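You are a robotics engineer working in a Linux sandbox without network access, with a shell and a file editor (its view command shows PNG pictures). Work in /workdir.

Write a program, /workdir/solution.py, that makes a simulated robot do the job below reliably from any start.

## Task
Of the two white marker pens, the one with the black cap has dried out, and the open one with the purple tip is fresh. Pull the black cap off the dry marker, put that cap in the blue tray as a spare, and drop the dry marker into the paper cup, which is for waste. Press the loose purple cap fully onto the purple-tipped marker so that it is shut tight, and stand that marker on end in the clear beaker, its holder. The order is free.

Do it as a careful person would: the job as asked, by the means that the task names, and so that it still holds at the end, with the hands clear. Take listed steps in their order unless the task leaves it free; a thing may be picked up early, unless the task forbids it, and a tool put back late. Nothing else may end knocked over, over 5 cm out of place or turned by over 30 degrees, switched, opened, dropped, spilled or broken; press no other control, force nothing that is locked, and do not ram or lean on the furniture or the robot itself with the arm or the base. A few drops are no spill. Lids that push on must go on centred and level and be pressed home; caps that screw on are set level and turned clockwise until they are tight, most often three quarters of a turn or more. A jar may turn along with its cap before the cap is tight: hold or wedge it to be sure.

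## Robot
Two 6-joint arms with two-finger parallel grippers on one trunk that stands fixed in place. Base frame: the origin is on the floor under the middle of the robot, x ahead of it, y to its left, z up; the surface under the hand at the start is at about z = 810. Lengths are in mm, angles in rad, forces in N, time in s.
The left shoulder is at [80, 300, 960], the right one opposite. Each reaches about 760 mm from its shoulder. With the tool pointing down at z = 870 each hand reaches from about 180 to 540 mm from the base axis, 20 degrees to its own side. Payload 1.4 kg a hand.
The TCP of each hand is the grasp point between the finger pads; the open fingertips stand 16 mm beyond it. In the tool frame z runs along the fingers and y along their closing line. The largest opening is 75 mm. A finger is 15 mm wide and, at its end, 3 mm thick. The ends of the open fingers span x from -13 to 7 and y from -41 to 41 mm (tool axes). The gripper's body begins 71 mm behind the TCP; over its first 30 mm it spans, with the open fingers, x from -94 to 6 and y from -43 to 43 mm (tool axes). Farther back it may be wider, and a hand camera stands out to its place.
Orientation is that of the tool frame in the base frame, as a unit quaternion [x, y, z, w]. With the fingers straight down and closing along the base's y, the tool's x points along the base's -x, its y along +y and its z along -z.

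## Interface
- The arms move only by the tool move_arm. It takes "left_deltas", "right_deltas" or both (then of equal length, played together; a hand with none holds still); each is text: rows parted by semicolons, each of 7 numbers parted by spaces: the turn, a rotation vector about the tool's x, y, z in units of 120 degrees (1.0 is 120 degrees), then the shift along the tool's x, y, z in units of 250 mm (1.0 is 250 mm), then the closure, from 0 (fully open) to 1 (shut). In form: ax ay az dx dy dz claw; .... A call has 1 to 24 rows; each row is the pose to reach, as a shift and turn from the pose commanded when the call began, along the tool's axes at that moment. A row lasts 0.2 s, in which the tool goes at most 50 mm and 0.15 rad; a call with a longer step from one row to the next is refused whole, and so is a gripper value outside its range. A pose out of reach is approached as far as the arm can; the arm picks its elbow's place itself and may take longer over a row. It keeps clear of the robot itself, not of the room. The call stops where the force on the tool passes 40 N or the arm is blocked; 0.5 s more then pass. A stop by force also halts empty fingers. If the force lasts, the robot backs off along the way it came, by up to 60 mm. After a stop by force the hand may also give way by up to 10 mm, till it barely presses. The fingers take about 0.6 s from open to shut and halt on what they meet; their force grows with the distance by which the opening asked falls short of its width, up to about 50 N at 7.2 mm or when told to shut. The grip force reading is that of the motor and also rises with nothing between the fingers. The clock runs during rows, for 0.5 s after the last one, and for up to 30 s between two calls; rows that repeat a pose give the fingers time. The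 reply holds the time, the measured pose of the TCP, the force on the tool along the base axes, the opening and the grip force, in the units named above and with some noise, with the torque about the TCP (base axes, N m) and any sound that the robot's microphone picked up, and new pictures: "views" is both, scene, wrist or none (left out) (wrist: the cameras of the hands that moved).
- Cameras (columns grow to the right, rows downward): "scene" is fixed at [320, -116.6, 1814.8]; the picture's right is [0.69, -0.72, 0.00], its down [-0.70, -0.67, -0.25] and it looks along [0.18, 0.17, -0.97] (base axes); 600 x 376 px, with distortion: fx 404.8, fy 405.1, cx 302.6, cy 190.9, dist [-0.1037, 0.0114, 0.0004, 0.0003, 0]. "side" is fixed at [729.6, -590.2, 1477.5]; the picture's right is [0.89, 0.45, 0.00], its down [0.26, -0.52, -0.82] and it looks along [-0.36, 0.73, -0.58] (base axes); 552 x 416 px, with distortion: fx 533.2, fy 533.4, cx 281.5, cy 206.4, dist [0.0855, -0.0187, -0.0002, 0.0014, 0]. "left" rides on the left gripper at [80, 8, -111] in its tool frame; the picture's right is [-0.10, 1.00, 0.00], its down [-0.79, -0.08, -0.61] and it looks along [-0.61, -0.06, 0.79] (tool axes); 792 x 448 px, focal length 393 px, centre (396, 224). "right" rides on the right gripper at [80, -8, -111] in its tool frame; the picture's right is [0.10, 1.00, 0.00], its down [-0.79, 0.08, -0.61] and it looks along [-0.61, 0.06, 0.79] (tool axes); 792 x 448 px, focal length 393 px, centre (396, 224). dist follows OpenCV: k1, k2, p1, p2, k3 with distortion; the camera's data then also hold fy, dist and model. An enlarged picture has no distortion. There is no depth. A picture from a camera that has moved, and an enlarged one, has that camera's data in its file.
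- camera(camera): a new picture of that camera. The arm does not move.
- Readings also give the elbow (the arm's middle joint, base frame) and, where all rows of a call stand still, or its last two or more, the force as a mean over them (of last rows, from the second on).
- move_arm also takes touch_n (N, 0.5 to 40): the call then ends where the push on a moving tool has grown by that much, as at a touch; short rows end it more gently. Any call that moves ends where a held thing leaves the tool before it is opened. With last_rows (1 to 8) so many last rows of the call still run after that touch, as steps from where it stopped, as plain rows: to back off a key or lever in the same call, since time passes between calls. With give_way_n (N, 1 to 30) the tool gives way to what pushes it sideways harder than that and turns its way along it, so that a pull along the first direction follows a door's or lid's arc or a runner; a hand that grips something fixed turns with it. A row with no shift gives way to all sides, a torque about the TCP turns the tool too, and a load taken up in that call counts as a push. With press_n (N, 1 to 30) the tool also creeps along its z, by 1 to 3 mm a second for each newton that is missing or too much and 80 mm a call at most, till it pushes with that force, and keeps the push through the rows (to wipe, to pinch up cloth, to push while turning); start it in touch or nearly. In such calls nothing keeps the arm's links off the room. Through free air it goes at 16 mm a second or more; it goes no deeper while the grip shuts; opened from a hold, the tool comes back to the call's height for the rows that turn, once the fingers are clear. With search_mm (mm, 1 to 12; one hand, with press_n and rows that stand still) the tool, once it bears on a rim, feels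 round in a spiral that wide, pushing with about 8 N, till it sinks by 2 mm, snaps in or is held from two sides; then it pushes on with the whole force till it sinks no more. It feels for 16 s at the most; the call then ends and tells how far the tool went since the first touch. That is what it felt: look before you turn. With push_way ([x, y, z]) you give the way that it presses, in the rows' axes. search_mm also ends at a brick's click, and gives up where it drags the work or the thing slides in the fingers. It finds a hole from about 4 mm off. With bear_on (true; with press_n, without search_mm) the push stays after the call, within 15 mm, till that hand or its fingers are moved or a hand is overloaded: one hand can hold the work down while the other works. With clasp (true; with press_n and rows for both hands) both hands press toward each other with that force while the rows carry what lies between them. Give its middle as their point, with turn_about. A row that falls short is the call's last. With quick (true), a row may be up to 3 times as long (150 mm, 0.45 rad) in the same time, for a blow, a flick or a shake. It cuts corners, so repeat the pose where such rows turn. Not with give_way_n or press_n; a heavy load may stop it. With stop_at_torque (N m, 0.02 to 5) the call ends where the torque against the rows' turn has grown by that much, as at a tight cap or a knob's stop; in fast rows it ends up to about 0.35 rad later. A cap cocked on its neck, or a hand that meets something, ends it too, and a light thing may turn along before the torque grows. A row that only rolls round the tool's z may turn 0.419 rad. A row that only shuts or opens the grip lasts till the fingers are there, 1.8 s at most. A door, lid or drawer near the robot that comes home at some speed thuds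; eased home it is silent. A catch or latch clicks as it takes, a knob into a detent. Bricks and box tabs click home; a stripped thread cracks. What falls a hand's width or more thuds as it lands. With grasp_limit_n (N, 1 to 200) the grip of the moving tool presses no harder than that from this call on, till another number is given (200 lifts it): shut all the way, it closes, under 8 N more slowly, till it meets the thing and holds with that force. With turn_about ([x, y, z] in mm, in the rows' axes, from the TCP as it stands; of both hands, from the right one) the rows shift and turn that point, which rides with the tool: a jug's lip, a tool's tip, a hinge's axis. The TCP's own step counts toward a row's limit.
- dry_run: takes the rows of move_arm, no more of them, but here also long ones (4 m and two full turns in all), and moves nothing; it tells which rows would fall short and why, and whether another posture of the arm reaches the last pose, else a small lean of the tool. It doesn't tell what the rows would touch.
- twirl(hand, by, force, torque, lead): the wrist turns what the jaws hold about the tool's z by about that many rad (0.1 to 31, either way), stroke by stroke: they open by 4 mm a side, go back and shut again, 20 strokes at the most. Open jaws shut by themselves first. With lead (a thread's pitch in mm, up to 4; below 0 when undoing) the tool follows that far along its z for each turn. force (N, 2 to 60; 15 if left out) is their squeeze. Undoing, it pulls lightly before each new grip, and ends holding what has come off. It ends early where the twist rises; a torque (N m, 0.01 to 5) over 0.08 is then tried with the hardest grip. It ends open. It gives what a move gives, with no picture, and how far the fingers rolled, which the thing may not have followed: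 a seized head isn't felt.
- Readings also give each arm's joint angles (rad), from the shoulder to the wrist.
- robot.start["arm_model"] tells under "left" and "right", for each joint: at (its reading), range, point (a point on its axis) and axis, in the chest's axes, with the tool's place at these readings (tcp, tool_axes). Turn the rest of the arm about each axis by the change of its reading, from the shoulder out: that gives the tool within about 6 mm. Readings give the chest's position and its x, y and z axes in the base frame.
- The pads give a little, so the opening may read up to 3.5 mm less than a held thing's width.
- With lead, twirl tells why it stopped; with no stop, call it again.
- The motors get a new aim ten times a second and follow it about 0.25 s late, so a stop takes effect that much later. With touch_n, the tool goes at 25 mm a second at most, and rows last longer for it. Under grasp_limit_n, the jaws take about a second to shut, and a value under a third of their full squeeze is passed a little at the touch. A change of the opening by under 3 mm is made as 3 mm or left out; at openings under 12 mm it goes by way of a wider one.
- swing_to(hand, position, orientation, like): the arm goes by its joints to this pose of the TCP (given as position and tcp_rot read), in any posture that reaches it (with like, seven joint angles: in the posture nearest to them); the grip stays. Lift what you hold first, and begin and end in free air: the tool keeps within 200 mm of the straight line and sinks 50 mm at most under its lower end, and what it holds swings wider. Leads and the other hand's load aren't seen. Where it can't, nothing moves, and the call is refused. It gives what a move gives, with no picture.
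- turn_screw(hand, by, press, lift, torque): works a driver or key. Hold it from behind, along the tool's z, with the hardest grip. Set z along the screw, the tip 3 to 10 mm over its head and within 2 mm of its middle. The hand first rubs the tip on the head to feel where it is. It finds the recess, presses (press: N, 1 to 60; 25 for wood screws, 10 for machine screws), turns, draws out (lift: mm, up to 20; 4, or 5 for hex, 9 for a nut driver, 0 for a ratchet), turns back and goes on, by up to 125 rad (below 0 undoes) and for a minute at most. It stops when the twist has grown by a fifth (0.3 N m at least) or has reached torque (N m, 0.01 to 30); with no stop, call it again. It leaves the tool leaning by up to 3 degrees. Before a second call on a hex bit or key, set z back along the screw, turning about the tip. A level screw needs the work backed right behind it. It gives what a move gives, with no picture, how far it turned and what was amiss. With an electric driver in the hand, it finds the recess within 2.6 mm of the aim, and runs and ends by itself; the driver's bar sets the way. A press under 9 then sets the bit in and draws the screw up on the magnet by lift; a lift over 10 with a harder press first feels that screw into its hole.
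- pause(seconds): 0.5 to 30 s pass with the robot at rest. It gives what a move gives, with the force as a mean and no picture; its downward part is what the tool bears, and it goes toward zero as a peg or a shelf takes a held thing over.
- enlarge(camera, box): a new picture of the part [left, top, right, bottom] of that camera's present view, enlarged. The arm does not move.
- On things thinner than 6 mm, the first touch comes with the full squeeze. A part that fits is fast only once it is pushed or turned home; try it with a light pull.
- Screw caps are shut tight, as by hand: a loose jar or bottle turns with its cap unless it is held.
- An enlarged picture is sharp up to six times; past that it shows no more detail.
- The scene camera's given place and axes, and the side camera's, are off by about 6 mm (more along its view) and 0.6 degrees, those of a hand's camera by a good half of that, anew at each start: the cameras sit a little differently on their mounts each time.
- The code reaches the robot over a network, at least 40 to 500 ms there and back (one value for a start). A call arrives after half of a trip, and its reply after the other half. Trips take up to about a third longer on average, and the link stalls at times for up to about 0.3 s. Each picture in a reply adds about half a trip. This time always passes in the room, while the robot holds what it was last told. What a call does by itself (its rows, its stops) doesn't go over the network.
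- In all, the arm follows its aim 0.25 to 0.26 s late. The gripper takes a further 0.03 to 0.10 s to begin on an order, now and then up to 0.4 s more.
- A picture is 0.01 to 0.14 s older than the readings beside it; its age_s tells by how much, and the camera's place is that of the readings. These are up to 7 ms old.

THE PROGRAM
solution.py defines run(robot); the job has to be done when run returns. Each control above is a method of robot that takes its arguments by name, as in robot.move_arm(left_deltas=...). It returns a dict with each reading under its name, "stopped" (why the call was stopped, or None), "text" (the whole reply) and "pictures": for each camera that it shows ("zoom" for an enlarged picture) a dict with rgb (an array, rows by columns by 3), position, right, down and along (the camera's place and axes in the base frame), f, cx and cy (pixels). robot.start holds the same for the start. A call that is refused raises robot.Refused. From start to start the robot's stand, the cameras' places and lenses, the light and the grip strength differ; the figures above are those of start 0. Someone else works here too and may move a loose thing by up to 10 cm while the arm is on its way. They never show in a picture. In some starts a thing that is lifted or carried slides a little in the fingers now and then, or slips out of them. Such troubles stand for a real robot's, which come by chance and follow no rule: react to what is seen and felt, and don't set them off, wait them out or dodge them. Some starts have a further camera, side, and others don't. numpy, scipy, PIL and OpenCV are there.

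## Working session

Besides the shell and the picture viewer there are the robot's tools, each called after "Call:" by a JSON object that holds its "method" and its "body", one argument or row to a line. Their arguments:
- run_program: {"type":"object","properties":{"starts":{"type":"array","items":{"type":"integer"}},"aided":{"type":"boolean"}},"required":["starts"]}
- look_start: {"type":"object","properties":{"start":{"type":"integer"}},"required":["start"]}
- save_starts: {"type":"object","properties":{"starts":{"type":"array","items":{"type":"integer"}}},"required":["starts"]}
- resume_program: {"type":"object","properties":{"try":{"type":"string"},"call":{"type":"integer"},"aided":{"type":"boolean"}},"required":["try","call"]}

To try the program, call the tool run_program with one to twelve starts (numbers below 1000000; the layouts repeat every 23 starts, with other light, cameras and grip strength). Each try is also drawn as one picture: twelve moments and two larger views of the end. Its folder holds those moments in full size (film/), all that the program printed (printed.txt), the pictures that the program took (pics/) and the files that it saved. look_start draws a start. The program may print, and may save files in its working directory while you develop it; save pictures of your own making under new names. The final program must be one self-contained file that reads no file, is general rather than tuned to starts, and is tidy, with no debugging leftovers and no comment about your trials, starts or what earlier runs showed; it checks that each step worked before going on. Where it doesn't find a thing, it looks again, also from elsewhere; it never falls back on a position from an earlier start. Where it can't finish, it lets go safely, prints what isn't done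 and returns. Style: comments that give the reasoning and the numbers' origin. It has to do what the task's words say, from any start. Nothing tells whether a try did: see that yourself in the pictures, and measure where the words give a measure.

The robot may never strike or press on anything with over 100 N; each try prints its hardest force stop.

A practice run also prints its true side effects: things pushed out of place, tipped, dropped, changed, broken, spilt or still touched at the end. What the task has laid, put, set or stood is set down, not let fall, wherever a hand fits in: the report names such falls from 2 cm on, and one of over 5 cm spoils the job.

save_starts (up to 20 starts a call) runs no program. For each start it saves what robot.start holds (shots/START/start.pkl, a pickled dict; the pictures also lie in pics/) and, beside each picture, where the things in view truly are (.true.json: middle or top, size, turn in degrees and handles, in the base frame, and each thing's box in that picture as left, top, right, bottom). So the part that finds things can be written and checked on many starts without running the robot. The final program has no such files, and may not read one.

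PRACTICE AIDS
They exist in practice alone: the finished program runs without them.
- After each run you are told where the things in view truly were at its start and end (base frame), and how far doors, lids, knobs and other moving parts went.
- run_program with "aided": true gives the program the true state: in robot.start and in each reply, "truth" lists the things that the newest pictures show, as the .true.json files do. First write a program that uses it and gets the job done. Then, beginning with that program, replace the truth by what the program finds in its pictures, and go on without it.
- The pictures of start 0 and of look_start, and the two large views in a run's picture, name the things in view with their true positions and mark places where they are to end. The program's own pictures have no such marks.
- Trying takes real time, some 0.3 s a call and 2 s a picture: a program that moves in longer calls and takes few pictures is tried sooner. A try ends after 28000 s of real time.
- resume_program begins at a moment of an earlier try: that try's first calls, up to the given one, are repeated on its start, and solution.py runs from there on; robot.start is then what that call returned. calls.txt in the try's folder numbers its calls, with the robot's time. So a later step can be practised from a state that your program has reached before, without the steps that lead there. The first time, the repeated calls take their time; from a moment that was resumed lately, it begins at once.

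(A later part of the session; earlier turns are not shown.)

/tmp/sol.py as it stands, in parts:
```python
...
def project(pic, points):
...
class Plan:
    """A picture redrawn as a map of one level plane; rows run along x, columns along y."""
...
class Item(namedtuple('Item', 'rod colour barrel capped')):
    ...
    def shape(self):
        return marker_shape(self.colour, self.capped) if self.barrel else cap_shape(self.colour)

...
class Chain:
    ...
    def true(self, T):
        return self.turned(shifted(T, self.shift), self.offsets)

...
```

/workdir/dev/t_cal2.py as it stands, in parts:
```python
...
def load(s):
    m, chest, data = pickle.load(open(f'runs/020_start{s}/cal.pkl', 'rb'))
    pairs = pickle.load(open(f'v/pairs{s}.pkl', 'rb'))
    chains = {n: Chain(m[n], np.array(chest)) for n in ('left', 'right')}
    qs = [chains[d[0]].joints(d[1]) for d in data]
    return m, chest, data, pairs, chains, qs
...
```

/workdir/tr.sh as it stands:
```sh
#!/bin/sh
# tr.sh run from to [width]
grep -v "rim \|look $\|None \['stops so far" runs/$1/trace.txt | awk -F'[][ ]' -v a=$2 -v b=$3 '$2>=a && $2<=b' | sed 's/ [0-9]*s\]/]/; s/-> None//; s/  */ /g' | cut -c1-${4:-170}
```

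Call:
{"method": "run_program", "body": {
  "starts": [8,4,10]
}}

```text
start 8: the program ran to its end; ended at 498 s after 270 calls; force stops 0; side effects: none; picture: runs/022_start8/film.png
truly, at the start (base frame, mm): marker middle [420.0, 161.0, 819.0], turned 0.0 degrees; paper cup middle [570.0, 110.0, 866.0], turned 0.0 degrees; marker middle [450.0, -89.0, 819.0], turned 0.0 degrees; beaker middle [510.0, -170.0, 875.0], turned 0.0 degrees; experiment module middle [540.0, -390.0, 860.0], turned 0.0 degrees; first desk right drawer middle [492.0, -230.0, 691.0], slid to 0.0 (shut 0.0, open 320.0); marker cap middle [420.0, 108.0, 819.0], turned 0.0 degrees; parts tray middle [500.0, 430.0, 845.0], turned 90.0 degrees; marker cap middle [410.0, 70.0, 831.0], turned 0.0 degrees; first desk left drawer middle [492.0, 370.0, 691.0], slid to 0.0 (shut 0.0, open 320.0); first power console direct voltage knob middle [701.0, -280.0, 930.0], turned to 0.0 degrees (shut 0.0, open 240.0); first power console direct current switch middle [705.0, -180.0, 910.0], turned to -7.0 degrees (shut -7.0, open 7.0); first power console voltage knob middle [701.0, 330.0, 925.0], turned to -0.0 degrees (shut 0.0, open 228.0)
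truly, at the end (base frame, mm): marker middle [568.0, 113.0, 867.0], turned -44.0 degrees; paper cup middle [567.0, 108.0, 866.0], turned 2.0 degrees; marker middle [499.0, -164.0, 872.0], turned -108.0 degrees; beaker middle [510.0, -170.0, 875.0], turned 0.0 degrees; parts tray middle [500.0, 430.0, 845.0], turned 90.0 degrees; marker cap middle [498.0, 431.0, 823.0], turned 90.0 degrees; experiment module middle [540.0, -390.0, 860.0], turned 0.0 degrees; first desk left drawer middle [492.0, 370.0, 691.0], slid to 0.0 (shut 0.0, open 320.0); marker cap middle [479.0, -163.0, 921.0], turned -70.0 degrees
truly, parts that move: first desk right drawer slides from 0 (shut) to 320 (open) mm: 0 at the start, 0 to 0 on the way, 0 at the end; first desk left drawer slides from 0 (shut) to 320 (open) mm: 0 at the start, 0 to 0 on the way, 0 at the end; first power console direct voltage knob turns from 0 (shut) to 240 (open) degrees: 0 at the start, 0 to 0 on the way, 0 at the end; first power console direct current switch turns from -7 (shut) to 7 (open) degrees: -7 at the start, -7 to -7 on the way, -7 at the end; first power console voltage knob turns from 0 (shut) to 228 (open) degrees: -0 at the start, -0 to -0 on the way, -0 at the end; first voltmeter input switch turns from -7 (shut) to 7 (open) degrees: -7 at the start, -7 to -7 on the way, -7 at the end; first reverse contactor plunger slides from 0 (shut) to 5 (open) mm: -0 at the start, -0 to -0 on the way, -0 at the end; first contactor module stop button slides from 0 (shut) to 3 (open) mm: -0 at the start, -0 to -0 on the way, -0 at the end
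[270] The purple marker is in the beaker.
[270] The black cap is in the tray.
[270] The black marker is in the cup.

start 4: the program ran to its end; ended at 466 s after 304 calls; force stops 0; side effects: none; picture: runs/022_start4/film.png
truly, at the start (base frame, mm): marker middle [420.0, 111.0, 819.0], turned 0.0 degrees; paper cup middle [570.0, 60.0, 866.0], turned 0.0 degrees; marker middle [450.0, -139.0, 819.0], turned 0.0 degrees; beaker middle [510.0, -220.0, 875.0], turned 0.0 degrees; parts tray middle [500.0, 380.0, 845.0], turned 90.0 degrees; first desk left drawer middle [492.0, 320.0, 691.0], slid to 0.0 (shut 0.0, open 320.0); first desk right drawer middle [492.0, -280.0, 691.0], slid to 0.0 (shut 0.0, open 320.0); experiment module middle [540.0, -440.0, 860.0], turned 0.0 degrees; marker cap middle [420.0, 58.0, 819.0], turned 0.0 degrees; marker cap middle [410.0, 20.0, 831.0], turned 0.0 degrees; first power console voltage knob middle [701.0, 280.0, 925.0], turned to -0.0 degrees (shut 0.0, open 228.0); first power console direct voltage knob middle [701.0, -330.0, 930.0], turned to 0.0 degrees (shut 0.0, open 240.0); first power console direct current switch middle [705.0, -230.0, 910.0], turned to -7.0 degrees (shut -7.0, open 7.0); first power console start button middle [705.0, 472.0, 890.0], slid to -0.0 (shut 0.0, open 3.0)
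truly, at the end (base frame, mm): marker middle [581.0, 70.0, 872.0], turned 10.0 degrees; paper cup middle [570.0, 59.0, 866.0], turned 0.0 degrees; marker middle [518.0, -219.0, 873.0], turned -20.0 degrees; beaker middle [510.0, -220.0, 875.0], turned 0.0 degrees; parts tray middle [500.0, 380.0, 845.0], turned 90.0 degrees; marker cap middle [504.0, 369.0, 823.0], turned 179.0 degrees; experiment module middle [540.0, -440.0, 860.0], turned 0.0 degrees; fuse holder middle [409.0, -397.0, 680.0], turned -90.0 degrees; marker cap middle [518.0, -219.0, 926.0], turned -90.0 degrees
truly, parts that move: first desk left drawer slides from 0 (shut) to 320 (open) mm: 0 at the start, 0 to 0 on the way, 0 at the end; first desk right drawer slides from 0 (shut) to 320 (open) mm: 0 at the start, 0 to 0 on the way, 0 at the end; first power console voltage knob turns from 0 (shut) to 228 (open) degrees: -0 at the start, -0 to -0 on the way, -0 at the end; first power console direct voltage knob turns from 0 (shut) to 240 (open) degrees: 0 at the start, 0 to 0 on the way, 0 at the end; first power console direct current switch turns from -7 (shut) to 7 (open) degrees: -7 at the start, -7 to -7 on the way, -7 at the end; first power console start button slides from 0 (shut) to 3 (open) mm: -0 at the start, -0 to -0 on the way, -0 at the end; first reverse contactor plunger slides from 0 (shut) to 5 (open) mm: -0 at the start, -0 to -0 on the way, -0 at the end; first contactor module stop button slides from 0 (shut) to 3 (open) mm: -0 at the start, -0 to -0 on the way, -0 at the end
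[304] The purple marker is in the beaker.
[304] The black cap is in the tray.
[304] The black marker is in the cup.

start 10: the program ran to its end; ended at 471 s after 294 calls; force stops 0; side effects: none; picture: runs/022_start10/film.png
truly, at the start (base frame, mm): marker middle [420.0, 111.0, 819.0], turned 0.0 degrees; paper cup middle [570.0, 60.0, 866.0], turned 0.0 degrees; marker middle [450.0, -139.0, 819.0], turned 0.0 degrees; beaker middle [510.0, -220.0, 875.0], turned 0.0 degrees; parts tray middle [500.0, 380.0, 845.0], turned 90.0 degrees; first desk left drawer middle [492.0, 320.0, 691.0], slid to 0.0 (shut 0.0, open 320.0); first desk right drawer middle [492.0, -280.0, 691.0], slid to 0.0 (shut 0.0, open 320.0); experiment module middle [540.0, -440.0, 860.0], turned 0.0 degrees; marker cap middle [420.0, 58.0, 819.0], turned 0.0 degrees; marker cap middle [410.0, 20.0, 831.0], turned 0.0 degrees; first power console voltage knob middle [701.0, 280.0, 925.0], turned to -0.0 degrees (shut 0.0, open 228.0); first power console direct voltage knob middle [701.0, -330.0, 930.0], turned to 0.0 degrees (shut 0.0, open 240.0); first power console direct current switch middle [705.0, -230.0, 910.0], turned to -7.0 degrees (shut -7.0, open 7.0); first power console start button middle [705.0, 472.0, 890.0], slid to -0.0 (shut 0.0, open 3.0)
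truly, at the end (base frame, mm): marker middle [582.0, 71.0, 872.0], turned -4.0 degrees; paper cup middle [569.0, 60.0, 866.0], turned 0.0 degrees; marker middle [499.0, -226.0, 872.0], turned -11.0 degrees; beaker middle [510.0, -220.0, 875.0], turned 0.0 degrees; parts tray middle [500.0, 380.0, 845.0], turned 90.0 degrees; marker cap middle [501.0, 381.0, 823.0], turned 180.0 degrees; fuse holder middle [409.0, -397.0, 680.0], turned -90.0 degrees; experiment module middle [540.0, -440.0, 860.0], turned 0.0 degrees; marker cap middle [483.0, -237.0, 921.0], turned -20.0 degrees
truly, parts that move: first desk left drawer slides from 0 (shut) to 320 (open) mm: 0 at the start, 0 to 0 on the way, 0 at the end; first desk right drawer slides from 0 (shut) to 320 (open) mm: 0 at the start, 0 to 0 on the way, 0 at the end; first power console voltage knob turns from 0 (shut) to 228 (open) degrees: -0 at the start, -0 to -0 on the way, -0 at the end; first power console direct voltage knob turns from 0 (shut) to 240 (open) degrees: 0 at the start, 0 to 0 on the way, 0 at the end; first power console direct current switch turns from -7 (shut) to 7 (open) degrees: -7 at the start, -7 to -7 on the way, -7 at the end; first power console start button slides from 0 (shut) to 3 (open) mm: -0 at the start, -0 to -0 on the way, -0 at the end; first reverse contactor plunger slides from 0 (shut) to 5 (open) mm: -0 at the start, -0 to -0 on the way, -0 at the end; first contactor module stop button slides from 0 (shut) to 3 (open) mm: -0 at the start, -0 to -0 on the way, -0 at the end
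[294] The purple marker is in the beaker.
[294] The black cap is in the tray.
[294] The black marker is in the cup.
```

```bash
cd /workdir && cp -r src src_v2 && ./tr.sh 022_start8 0 400 190 | grep -v "drive\|travel\|stand_by" | cut -c1-190
```

```text
[4] calibrate 
[11] /look cup:[566. 113. 922.] beaker:[ 505. -166. 940.] tray:[506. 436. 880.] [ 87. 129.] black marker:black marker+ [417.8 134. 819. ] [-0. -1. 0.] purple marker:purple marker [ 445.7 -11
[14] solve n=8 rms 0.11 max 0.2 [ 0.1 -0.1 -0. -0.1 -0.1 -1.1 -0.8 1. -0.1] [0. 0. 0. 0. 0. 0. 0. 0. 0.] fit#6
[14] solve n=9 rms 0.23 max 0.3 [ 0. -0.1 -0.1 -0.4 0.4 -0.8 -2.7 -0.5 -0.4] [0. 0. 0. 0. 0. 0. 0. 0. 0.] fit#6
[17] solve n=12 rms 0.29 max 0.6 [-0.1 -0.1 -0.3 -0.6 0.9 -1.2 -4.4 -0.7 -1.2] [0. 0. 0. 0. 0. 0. 0. 0. 0.] fit#9
[17] solve n=13 rms 0.31 max 0.6 [-0.1 -0.2 -0.3 -0.8 1. -1. -5.5 -0.9 -1.3] [0. 0. 0. 0. 0. 0. 0. 0. 0.] fit#9
[20] solve n=16 rms 0.44 max 1.1 [-0.2 -0.1 0.2 -0.8 0.7 -1.1 -2.9 0.3 0.5] [0. 0. 0. 0. 0. 0. 0. 0. 0.] fit#12
[20] solve n=17 rms 0.45 max 1.1 [-0.2 -0.1 0.2 -0.7 0.6 -1. -2.5 0.4 0.2] [0. 0. 0. 0. 0. 0. 0. 0. 0.] fit#12
[22] solve n=20 rms 0.46 max 1.1 [-0.4 -0. 0.5 -0.9 0.6 -1.5 -1.5 1.7 2.4] [0. 0. 0. 0. 0. 0. 0. 0. 0.] fit#15
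[22] solve n=21 rms 0.50 max 1.1 [-0.4 0. 0.4 -0.8 0.6 -1.5 -0.9 1.8 2.2] [0. 0. 0. 0. 0. 0. 0. 0. 0.] fit#15
[24] solve n=23 rms 0.50 max 1.2 [-0.4 0.1 0.4 -0.8 0.7 -1.5 -1.2 1.6 3. ] [0. 0. 0. 0. 0. 0. 0. 0. 0.] fit#18
[24] solve n=24 rms 0.55 max 1.2 [-0.5 0.3 0.3 -0.9 0.7 -1.6 -1.5 1.6 3.7] [0. 0. 0. 0. 0. 0. 0. 0. 0.] fit#18
[29] solve n=27 rms 0.56 max 1.2 [-0.4 0.2 0.3 -0.8 0.7 -1.6 -0.9 2.4 3.7] [ 0.3 0.1 0.3 4.6 -0.1 -2. 20.5 -1.1 -3.5] fit#21
[29] solve n=28 rms 0.59 max 1.3 [-0.4 0.2 0.4 -0.8 0.7 -1.5 -0.9 2.7 3.5] [ 0.3 0.2 0.3 4.8 -0.2 -2.1 21.2 -1.2 -2.1] fit#21
[31] solve n=31 rms 0.57 max 1.2 [-0.3 0.2 0.4 -0.8 0.7 -1.6 -0.9 2.5 3.5] [ 0. 0.3 0.5 4.5 -0.1 -2.5 21.6 0.1 0.5] fit#24
[31] solve n=32 rms 0.56 max 1.3 [-0.3 0.2 0.4 -0.8 0.7 -1.6 -0.8 2.6 3.4] [ 0.1 0.2 0.6 4.4 -0.3 -2.4 21.1 -0.2 0.8] fit#24
[35] solve n=35 rms 0.60 max 1.4 [-0.3 0.2 0.4 -0.8 0.7 -1.5 -1.3 2.5 3.3] [-0.1 0.5 0.3 4.3 -0.1 -2.5 19.9 1. 1.1] fit#27
[35] solve n=36 rms 0.60 max 1.4 [-0.3 0.2 0.4 -0.8 0.7 -1.5 -1.2 2.5 3.3] [-0.1 0.4 0.3 4.1 -0.1 -2.8 19.1 1. 0.5] fit#27
[38] solve n=39 rms 0.61 max 1.4 [-0.2 0.2 0.4 -0.8 0.7 -1.6 -1.1 2.1 3.3] [-0.2 0.3 0.5 3.9 -0. -3. 18.6 1.5 0.7] fit#30
[38] solve n=40 rms 0.61 max 1.4 [-0.2 0.2 0.4 -0.8 0.7 -1.6 -1.1 2. 3.3] [-0.2 0.3 0.5 3.8 -0. -3. 18.6 1.8 0.6] fit#30
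[41] solve n=43 rms 0.63 max 1.5 [-0.3 0.2 0.4 -0.8 0.7 -1.5 -1.4 2.5 3.3] [-0.1 0.2 0.6 3.9 -0. -2.8 19.5 0.9 0.2] fit#33
[41] solve n=44 rms 0.64 max 1.5 [-0.3 0.2 0.4 -0.8 0.7 -1.5 -1.4 2.4 3.4] [-0.1 0.1 0.6 3.8 -0. -2.9 19.2 1.2 -0.4] fit#33
[49] /look cup:[569. 111. 922.] beaker:[ 510. -170. 940.] tray:[506. 433. 880.] [129. 87.] black marker:black marker+ [419.4 130.9 819. ] [-0. -1. 0.] purple marker:purple marker [ 449.7 -11
[49] plan_grasps purple cap [409.2 71.1 810. ] [-0. -0. 1.] [1: right .. right] [1: 29 .. 29] -> [64: grasp(right turn 240 lean 30 s 22 o 42) .. grasp(right turn 150 lean 20 s 22 o 32)] 
[49] plan_grasps purple marker [ 449.7 -119.1 819. ] [ 0. -1. 0.] [1: left .. left] [3: -68 .. -42] -> [12: grasp(left turn 180 lean 38 s -68 o 42) .. grasp(left turn 180 lean 45 s -42 o 32)
[49] pick purple cap [409.2 71.1 810. ] [-0. -0. 1.] grasp(right turn 240 lean 30 s 22 o 42)
[56] sight right purple cap [409.2 71.1 810. ] [-0. -0. 1.] -> purple cap [411.2 75.4 810. ] [-0. -0. 1.] fit#36
[59] sight right purple cap [411.2 75.4 810. ] [-0. -0. 1.] -> purple cap [411. 75.6 810. ] [-0. -0. 1.] fit#37
[61] grip right 0 16.7 [407.08 69.26 846.37]
[65] /look black marker:black marker+ [419.4 130.9 819. ] [-0. -1. 0.] purple marker:purple marker [ 449.7 -119.1 819. ] [ 0. -1. 0.] cup:[569. 111. 922.] beaker:[ 510. -170. 940.] tray:[506
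[65] plan_grasps purple marker [ 449.7 -119.1 819. ] [ 0. -1. 0.] [1: left .. left] [3: -68 .. -42] -> [12: grasp(left turn 180 lean 38 s -68 o 42) .. grasp(left turn 180 lean 45 s -42 o 32)
[65] pick purple marker [ 449.7 -119.1 819. ] [ 0. -1. 0.] grasp(left turn 180 lean 38 s -68 o 42)
[65] route n 14 from [408. 75. 891.] to [ 397. -194. 946.] xmin 397 zmax 946
[73] sight left purple marker [ 449.7 -119.1 819. ] [ 0. -1. 0.] -> purple marker [ 446.6 -127.9 819. ] [-0.01 -1. 0. ] fit#38
[76] sight left purple marker [ 446.6 -127.9 819. ] [-0.01 -1. 0. ] -> purple marker [ 446.2 -130.5 819. ] [-0.01 -1. 0. ] fit#39
[82] lower left 15 [446.76 -53.39 828.51] lag [ 2.52 -0.37 12.96] F [0.8 0. 3.6]
[83] grip left 0 16.7 [445.44 -54.09 828.4 ]
[87] /look black marker:black marker+ [419.4 130.9 819. ] [-0. -1. 0.] cup:[568. 111. 922.] beaker:[ 510. -169. 940.] tray:[504. 433. 880.] [ 88. 129.] fit#40
[87] bring_together left right
[87] plan_meeting left purple marker [-55.8 0. 55. ] [-0.79 0. 0.62] right purple cap [10.7 -0. 34.6] [-0.5 0. -0.87] [416.09 10. 810. ] 1 -> left:T[394.8 47.6 956.4] z[ 0.2 -0.8 -0.56] x[-0
[87] route n 19 from [444. -99. 879.] to [394. 53. 945.] xmin 394 zmax 945
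[89] route n 33 from [ 397. -194. 946.] to [415. -47. 979.] xmin 397 zmax 979
[92] shut False
[94] measure gap 63.7 aside [ 3.34 0.46 -0.84] angle 0.8 fit#41
[103] measure gap 35.2 aside [ 1.98 0.4 -0.05] angle 8.4 fit#43
[110] measure gap 35.0 aside [-1.78 -0.69 -0.96] angle 8.0 fit#45
[119] measure gap 35.1 aside [-0.65 -0.24 -0.34] angle 8.1 fit#47
[123] measure gap 22.5 aside [ 0.69 -0.1 -0.74] angle 7.5 fit#49
[132] enter 0.00 -> True 
[134] TEXT None ['heard: snap']
[140] holds -> 
[145] plan_insertion right purple marker+ [ 9.7 0.7 38.3] [-0.5 0. -0.87] beaker -> [12: T[ 499.6 -172. 1093.5] z[ 0.49 0.11 -0.87] x[-0.85 -0.19 -0.5 ] .. T[ 499.6 -172. 950.5] z[ 0.49 0.11
[145] hand_over left right
[146] grip left 32 32.5 [394.2 35.96 955.11]
[149] /look black marker:black marker+ [419.4 130.9 819. ] [-0. -1. 0.] beaker:[ 510. -169. 940.] tray:[504. 433. 880.] [ 88. 129.] cup:[568. 111. 922.] fit#50
[149] plan_insertion right purple marker+ [ 9.7 0.7 38.3] [-0.5 0. -0.87] beaker -> [12: T[ 499.6 -172. 1093.5] z[ 0.49 0.11 -0.87] x[-0.85 -0.19 -0.5 ] .. T[ 499.6 -172. 950.5] z[ 0.49 0.11
[149] deliver right [12: T[ 499.6 -172. 1093.5] z[ 0.49 0.11 -0.87] x[-0.85 -0.19 -0.5 ] .. T[ 499.6 -172. 950.5] z[ 0.49 0.11 -0.87] x[-0.85 -0.19 -0.5 ]]
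[151] route n 45 from [406. -3. 963.] to [ 510. -169. 1032.] xmin 406 zmax 1032
[153] locate_held right
[154] /locate_held purple marker+ [10.8 0.2 38.4] [-0.62 0.01 -0.78] fit#50
[154] confirm right beaker
[155] plan_insertion right purple marker+ [10.8 0.2 38.4] [-0.62 0.01 -0.78] beaker T[ 499.6 -172. 1093.5] z[ 0.49 0.11 -0.87] x[-0.85 -0.19 -0.5 ] -> [12: T[ 493.6 -167.1 1092.3] z[ 0.62 -0
[155] route n 8 from [ 506. -171. 1031.] to [ 509. -169. 1032.] xmin 506 zmax 1032
[169] lower right 35 [ 496.8 -164.84 935.86] lag [ 2.63 1.65 10.06] F [0.7 0.2 3.7]
[170] grip right 32 31.9 [ 496.89 -165.13 935.56]
[174] /look beaker:[ 509. -169. 940.] cup:[569. 111. 922.] tray:[504. 433. 880.] [129. 88.] black marker:black marker+ [419.4 130.9 819. ] [-0. -1. 0.] fit#52
[174] plan_grasps black marker+ [419.4 130.9 819. ] [-0. -1. 0.] [1: left .. left] [1: 24 .. 24] -> [22: grasp(left turn 180 lean 0 s 24 o 42) .. grasp(left turn 0 lean -30 s 24 o 32)] 
[174] pick black marker+ [419.4 130.9 819. ] [-0. -1. 0.] grasp(left turn 180 lean 0 s 24 o 42)
[183] sight left black marker+ [419.4 130.9 819. ] [-0. -1. 0.] -> black marker+ [418.5 129. 819. ] [-0.01 -1. 0. ] fit#52
[186] sight left black marker+ [418.5 129. 819. ] [-0.01 -1. 0. ] -> black marker+ [418.9 129.2 819. ] [-0.01 -1. 0. ] fit#53
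[192] lower left 15 [419.98 104.73 826.72] lag [ 1.94 -1.17 9.88] F [ 2.2 -1. 3.8]
[193] grip left 0 16.7 [414.99 105.24 826.41]
[197] /look cup:[568. 111. 922.] beaker:[ 510. -170. 940.] tray:[506. 433. 880.] [ 87. 129.] fit#54
[197] take_barrel left -1
[197] plan_insertion right black marker [59.8 0. 38.3] [0.87 0. 0.5 ] cup -> [11: T[ 565.7 108.7 1045.4] z[ 0.62 0.61 -0.5 ] x[-0.36 -0.35 -0.87] .. T[565.7 108.7 935.4] z[ 0.62 0.61 -0.5 ] 
[197] plan_meeting right black marker [59.8 0. 38.3] [0.87 0. 0.5 ] left black cap [24. 0. 8.] [-1. 0. 0.] [416.09 10. 810. ] -1 -> right:T[ 427.6 12.2 1000.4] z[ 0.96 0.18 -0.2 ] x[-0.23 0.
[197] route n 46 from [418. 154. 879.] to [444. 54. 986.] xmin 418 zmax 986
[209] grip right 0 17.1 [ 422.99 8.33 1003.6 ]
[209] uncap 
[213] TEXT None ['heard: pop']
[213] pull -> True 
[216] /look tray:[506. 433. 880.] [ 87. 129.] cup:[568. 112. 922.] beaker:[ 510. -170. 940.] fit#56
[216] plan_laying left black cap [24. 0. 8.] [-1. 0. 0.] [3: [506. 433. 880.] .. [467.6 421.8 880. ]] 813.00 tray -> T[505.3 433. 837.8] z[ 0.37 -0. -0.93] x[-0.93 0. -0.37] 
[216] deliver left [2: T[505.3 433. 932.8] z[ 0.37 -0. -0.93] x[-0.93 0. -0.37] .. T[505.3 433. 837.8] z[ 0.37 -0. -0.93] x[-0.93 0. -0.37]]
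[216] route n 33 from [470. 140. 956.] to [506. 433. 924.] xmin 470 zmax 956
[228] lower left 22 [505.55 434.03 838.21] lag [ 1.18 -1.16 11.17] F [-0.2 0.4 4.1]
[229] grip left 32 31.9 [505.66 433.33 838.81]
[233] /look tray:[506. 433. 880.] [ 87. 129.] cup:[569. 111. 922.] beaker:[ 510. -170. 940.] fit#56
[233] plan_insertion right black marker [59.8 0. 38.3] [0.87 0. 0.5 ] cup -> [11: T[ 566.5 108.9 1045.4] z[ 0.66 0.56 -0.5 ] x[-0.38 -0.32 -0.87] .. T[566.5 108.9 935.4] z[ 0.66 0.56 -0.5 ] 
[233] deliver right [11: T[ 566.5 108.9 1045.4] z[ 0.66 0.56 -0.5 ] x[-0.38 -0.32 -0.87] .. T[566.5 108.9 935.4] z[ 0.66 0.56 -0.5 ] x[-0.38 -0.32 -0.87]]
[234] route n 28 from [ 456. 8. 1006.] to [ 569. 111. 1006.] xmin 456 zmax 1006
[237] locate_held right
[238] /locate_held black marker [57.1 0.3 46.4] [0.78 0.01 0.62] fit#56
[238] confirm right cup
[238] route n 7 from [ 573. 113. 1001.] to [ 571. 64. 1006.] xmin 571 zmax 1006
[240] plan_insertion right black marker [57.1 0.3 46.4] [0.78 0.01 0.62] cup T[ 566.5 108.9 1045.4] z[ 0.66 0.56 -0.5 ] x[-0.38 -0.32 -0.87] -> [12: T[ 547.3 94. 1044.5] z[ 0.71 0.59 -0.4 ] 
[240] route n 6 from [ 571. 64. 1006.] to [ 556. 101. 1004.] xmin 556 zmax 1006
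[251] lower right 6 [568.45 110.95 922.16] lag [0.76 0.35 8.65] F [1. 0.6 2.1]
[252] grip right 32 31.9 [568.27 111.25 921.83]
[253] review 
[270] /review cup:[565. 109. 922.] beaker:[ 510. -170. 940.] tray:[506. 433. 880.] [129. 87.] fit#68
[270] PRINT The purple marker is in the beaker.
[270] PRINT The black cap is in the tray.
[270] PRINT The black marker is in the cup.
```

View /workdir/runs/022_start8/film.png

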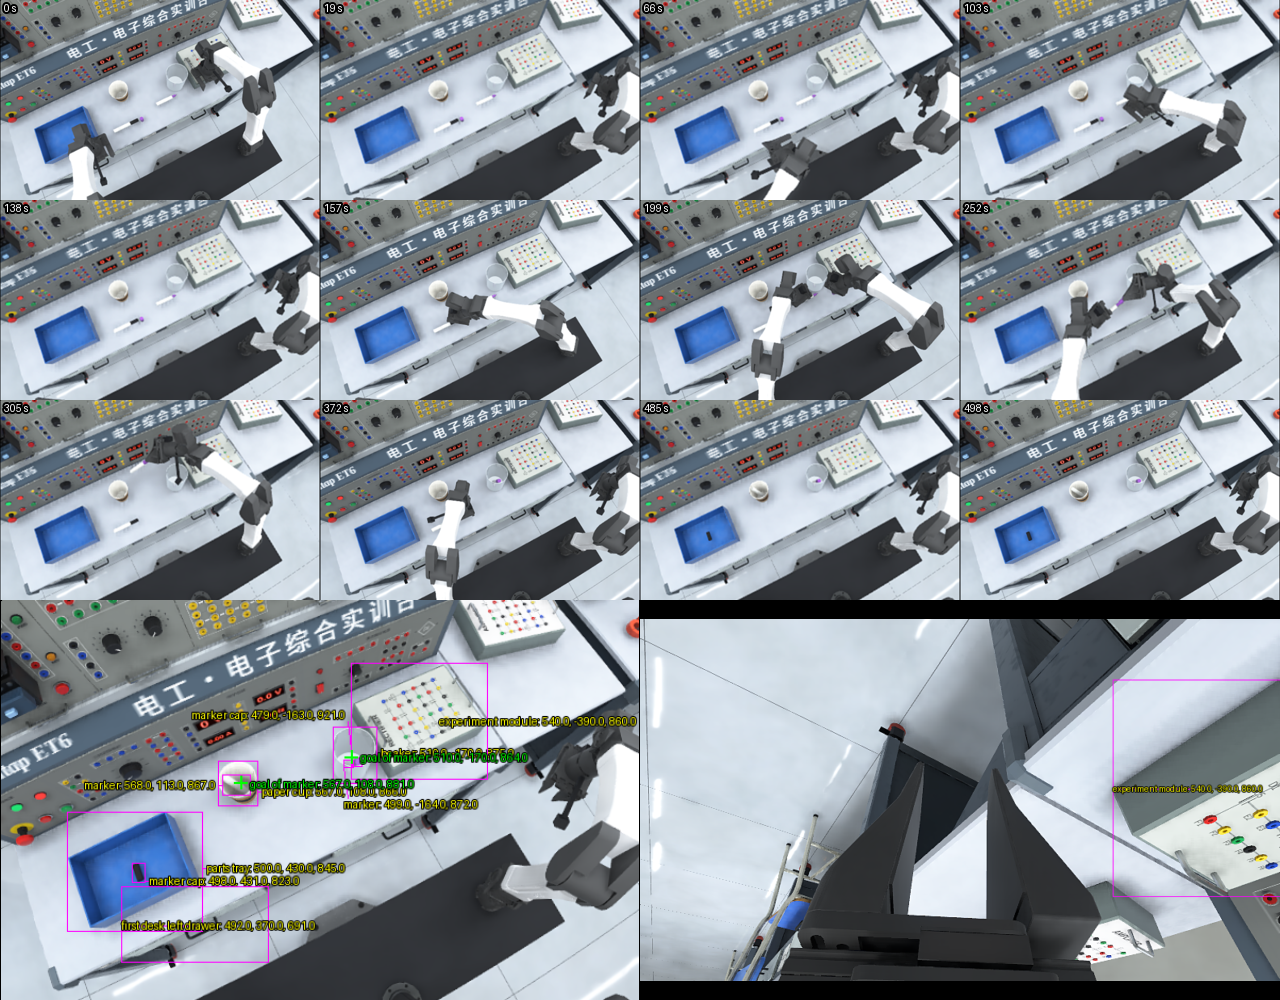

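```bash
cd /workdir && cat > dev/t_homes.py <<'E'
import sys, json, glob
sys.path.insert(0, '/tmp')
from sol import *
import re
rows = []
for run in sys.argv[1:]:
    s = int(run.split('start')[1]); th = json.load(open(f'shots/{s % 23}/pics/000_scene.true.json'))['things']
    T = lambda n: [np.array(t['centre']) for t in th if t['name'] == n][0]
    row = []
    for n, h in (('paper cup', 922), ('beaker', 940)):
        c = np.r_[T(n)[:2], h]; got = []
        for f in sorted(glob.glob(f'runs/{run}/pics/*zoom.json')):
            pic = {k: np.array(v) if isinstance(v, list) else v for k, v in json.load(open(f)).items()}
            if pic['position'][2] < 1600: continue
            pic['rgb'] = cv2.imread(f[:-4] + 'png')
            u = project(pic, c); H, W = pic['rgb'].shape[:2]
            if abs(u[0] - W / 2) < 70 and abs(u[1] - H / 2) < 70: got.append(pic)
        for pic in (got[0], got[-1]):
            row.append(cv2.resize(np.clip(Plan(pic, h, 0.5, c[:2] - 75, c[:2] + 75).rgb, 0, 255).astype(np.uint8), (300, 300)))
    rows.append(np.hstack(row))
cv2.imwrite('v/m.png', np.vstack(rows))
E
python dev/t_homes.py 022_start8 022_start4 022_start10 019_start5 019_start6; for s in 4 10; do grep "locate_held\|measure\|sight\|snap\|pop" runs/022_start$s/trace.txt | cut -c1-170; done
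```

```text
[79 255s]   sight right purple cap [417.1  19.6 810. ] [-0. -0.  1.] -> purple cap [408.8  24.  810. ] [-0. -0.  1.] fit#45
[82 258s]   sight right purple cap [408.8  24.  810. ] [-0. -0.  1.] -> purple cap [408.6  22.8 810. ] [-0. -0.  1.] fit#46
[98 300s]   sight left purple marker [ 456.1 -172.1  819. ] [-0. -1.  0.] -> purple marker [ 445.  -187.8  819. ] [-0.02 -1.    0.  ] fit#47
[100 304s]   sight left purple marker [ 445.  -187.8  819. ] [-0.02 -1.    0.  ] -> purple marker [ 444.7 -190.7  819. ] [-0.01 -1.    0.  ] fit#48
[116 367s]   measure  -> None gap 75.9 aside [-4.3   0.05 -0.02] angle 2.3 fit#50
[123 381s]     measure  -> None gap 34.3 aside [-1.41 -0.1  -1.65] angle 9.0 fit#52
[128 389s]     measure  -> None gap 35.9 aside [ 2.51 -0.07 -0.66] angle 9.4 fit#54
[133 397s]     measure  -> None gap 33.9 aside [-2.7   0.09 -0.17] angle 8.8 fit#56
[142 413s]     measure  -> None gap 18.7 aside [-0.58  0.09  1.07] angle 8.2 fit#58
[148 423s]     measure  -> None gap 22.6 aside [-0.06 -0.12 -1.49] angle 10.6 fit#60
[163 462s]   TEXT None ['heard: snap']
[186 555s]   locate_held right
[187 556s]   /locate_held -> None purple marker+ [ 7.5  1.1 38.9] [-0.59  0.01 -0.81] fit#61
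[214 625s]   sight left black marker+ [421.9  77.4 818.8] [-0. -1.  0.] -> black marker+ [418.2  76.4 818.8] [-0.02 -1.    0.  ] fit#63
[218 630s]   sight left black marker+ [418.2  76.4 818.8] [-0.02 -1.    0.  ] -> black marker+ [417.3  76.3 818.8] [-0.02 -1.    0.  ] fit#64
[250 726s]   TEXT None ['heard: pop']
[271 804s]   locate_held right
[272 805s]   /locate_held -> None black marker [59.8  0.  38.3] [0.87 0.   0.5 ] fit#67
[58 208s]   sight right purple cap [409.7  20.9 810. ] [-0.  0.  1.] -> purple cap [410.9  23.7 810. ] [-0.  0.  1.] fit#36
[62 212s]   sight right purple cap [410.9  23.7 810. ] [-0.  0.  1.] -> purple cap [410.4  24.2 810. ] [-0.  0.  1.] fit#37
[77 261s]   sight left purple marker [ 450.6 -168.9  819. ] [ 0.01 -1.    0.  ] -> purple marker [ 449.9 -178.1  819. ] [-0. -1.  0.] fit#39
[80 267s]   sight left purple marker [ 449.9 -178.1  819. ] [-0. -1.  0.] -> purple marker [ 448.6 -182.9  819. ] [-0.01 -1.    0.  ] fit#40
[101 342s]   measure  -> None gap 66.9 aside [-4.76  1.34  6.05] angle 2.1 fit#42
[110 361s]     measure  -> None gap 35.9 aside [ 2.82 -0.22  1.25] angle 10.4 fit#44
[119 380s]     measure  -> None gap 34.7 aside [-2.47  0.19 -2.16] angle 8.0 fit#46
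[128 400s]     measure  -> None gap 35.1 aside [ 1.79 -0.19  0.1 ] angle 9.5 fit#48
[137 419s]     measure  -> None gap 21.8 aside [-0.51 -0.08 -1.49] angle 8.3 fit#50
[150 455s]   TEXT None ['heard: snap']
[172 556s]   locate_held right
[173 557s]   /locate_held -> None purple marker+ [ 9.7 -1.4 35.9] [-0.59  0.   -0.81] fit#51
[196 618s]   sight left black marker+ [419.6  80.9 819. ] [ 0.01 -1.   -0.  ] -> black marker+ [420.5  79.3 819. ] [-0. -1.  0.] fit#53
[202 626s]   sight left black marker+ [420.5  79.3 819. ] [-0. -1.  0.] -> black marker+ [420.4  79.1 819. ] [-0. -1.  0.] fit#54
[231 725s]   TEXT None ['heard: pop']
[261 824s]   locate_held right
[262 825s]   /locate_held -> None black marker [59.8  0.  38.3] [0.87 0.   0.5 ] fit#57
```

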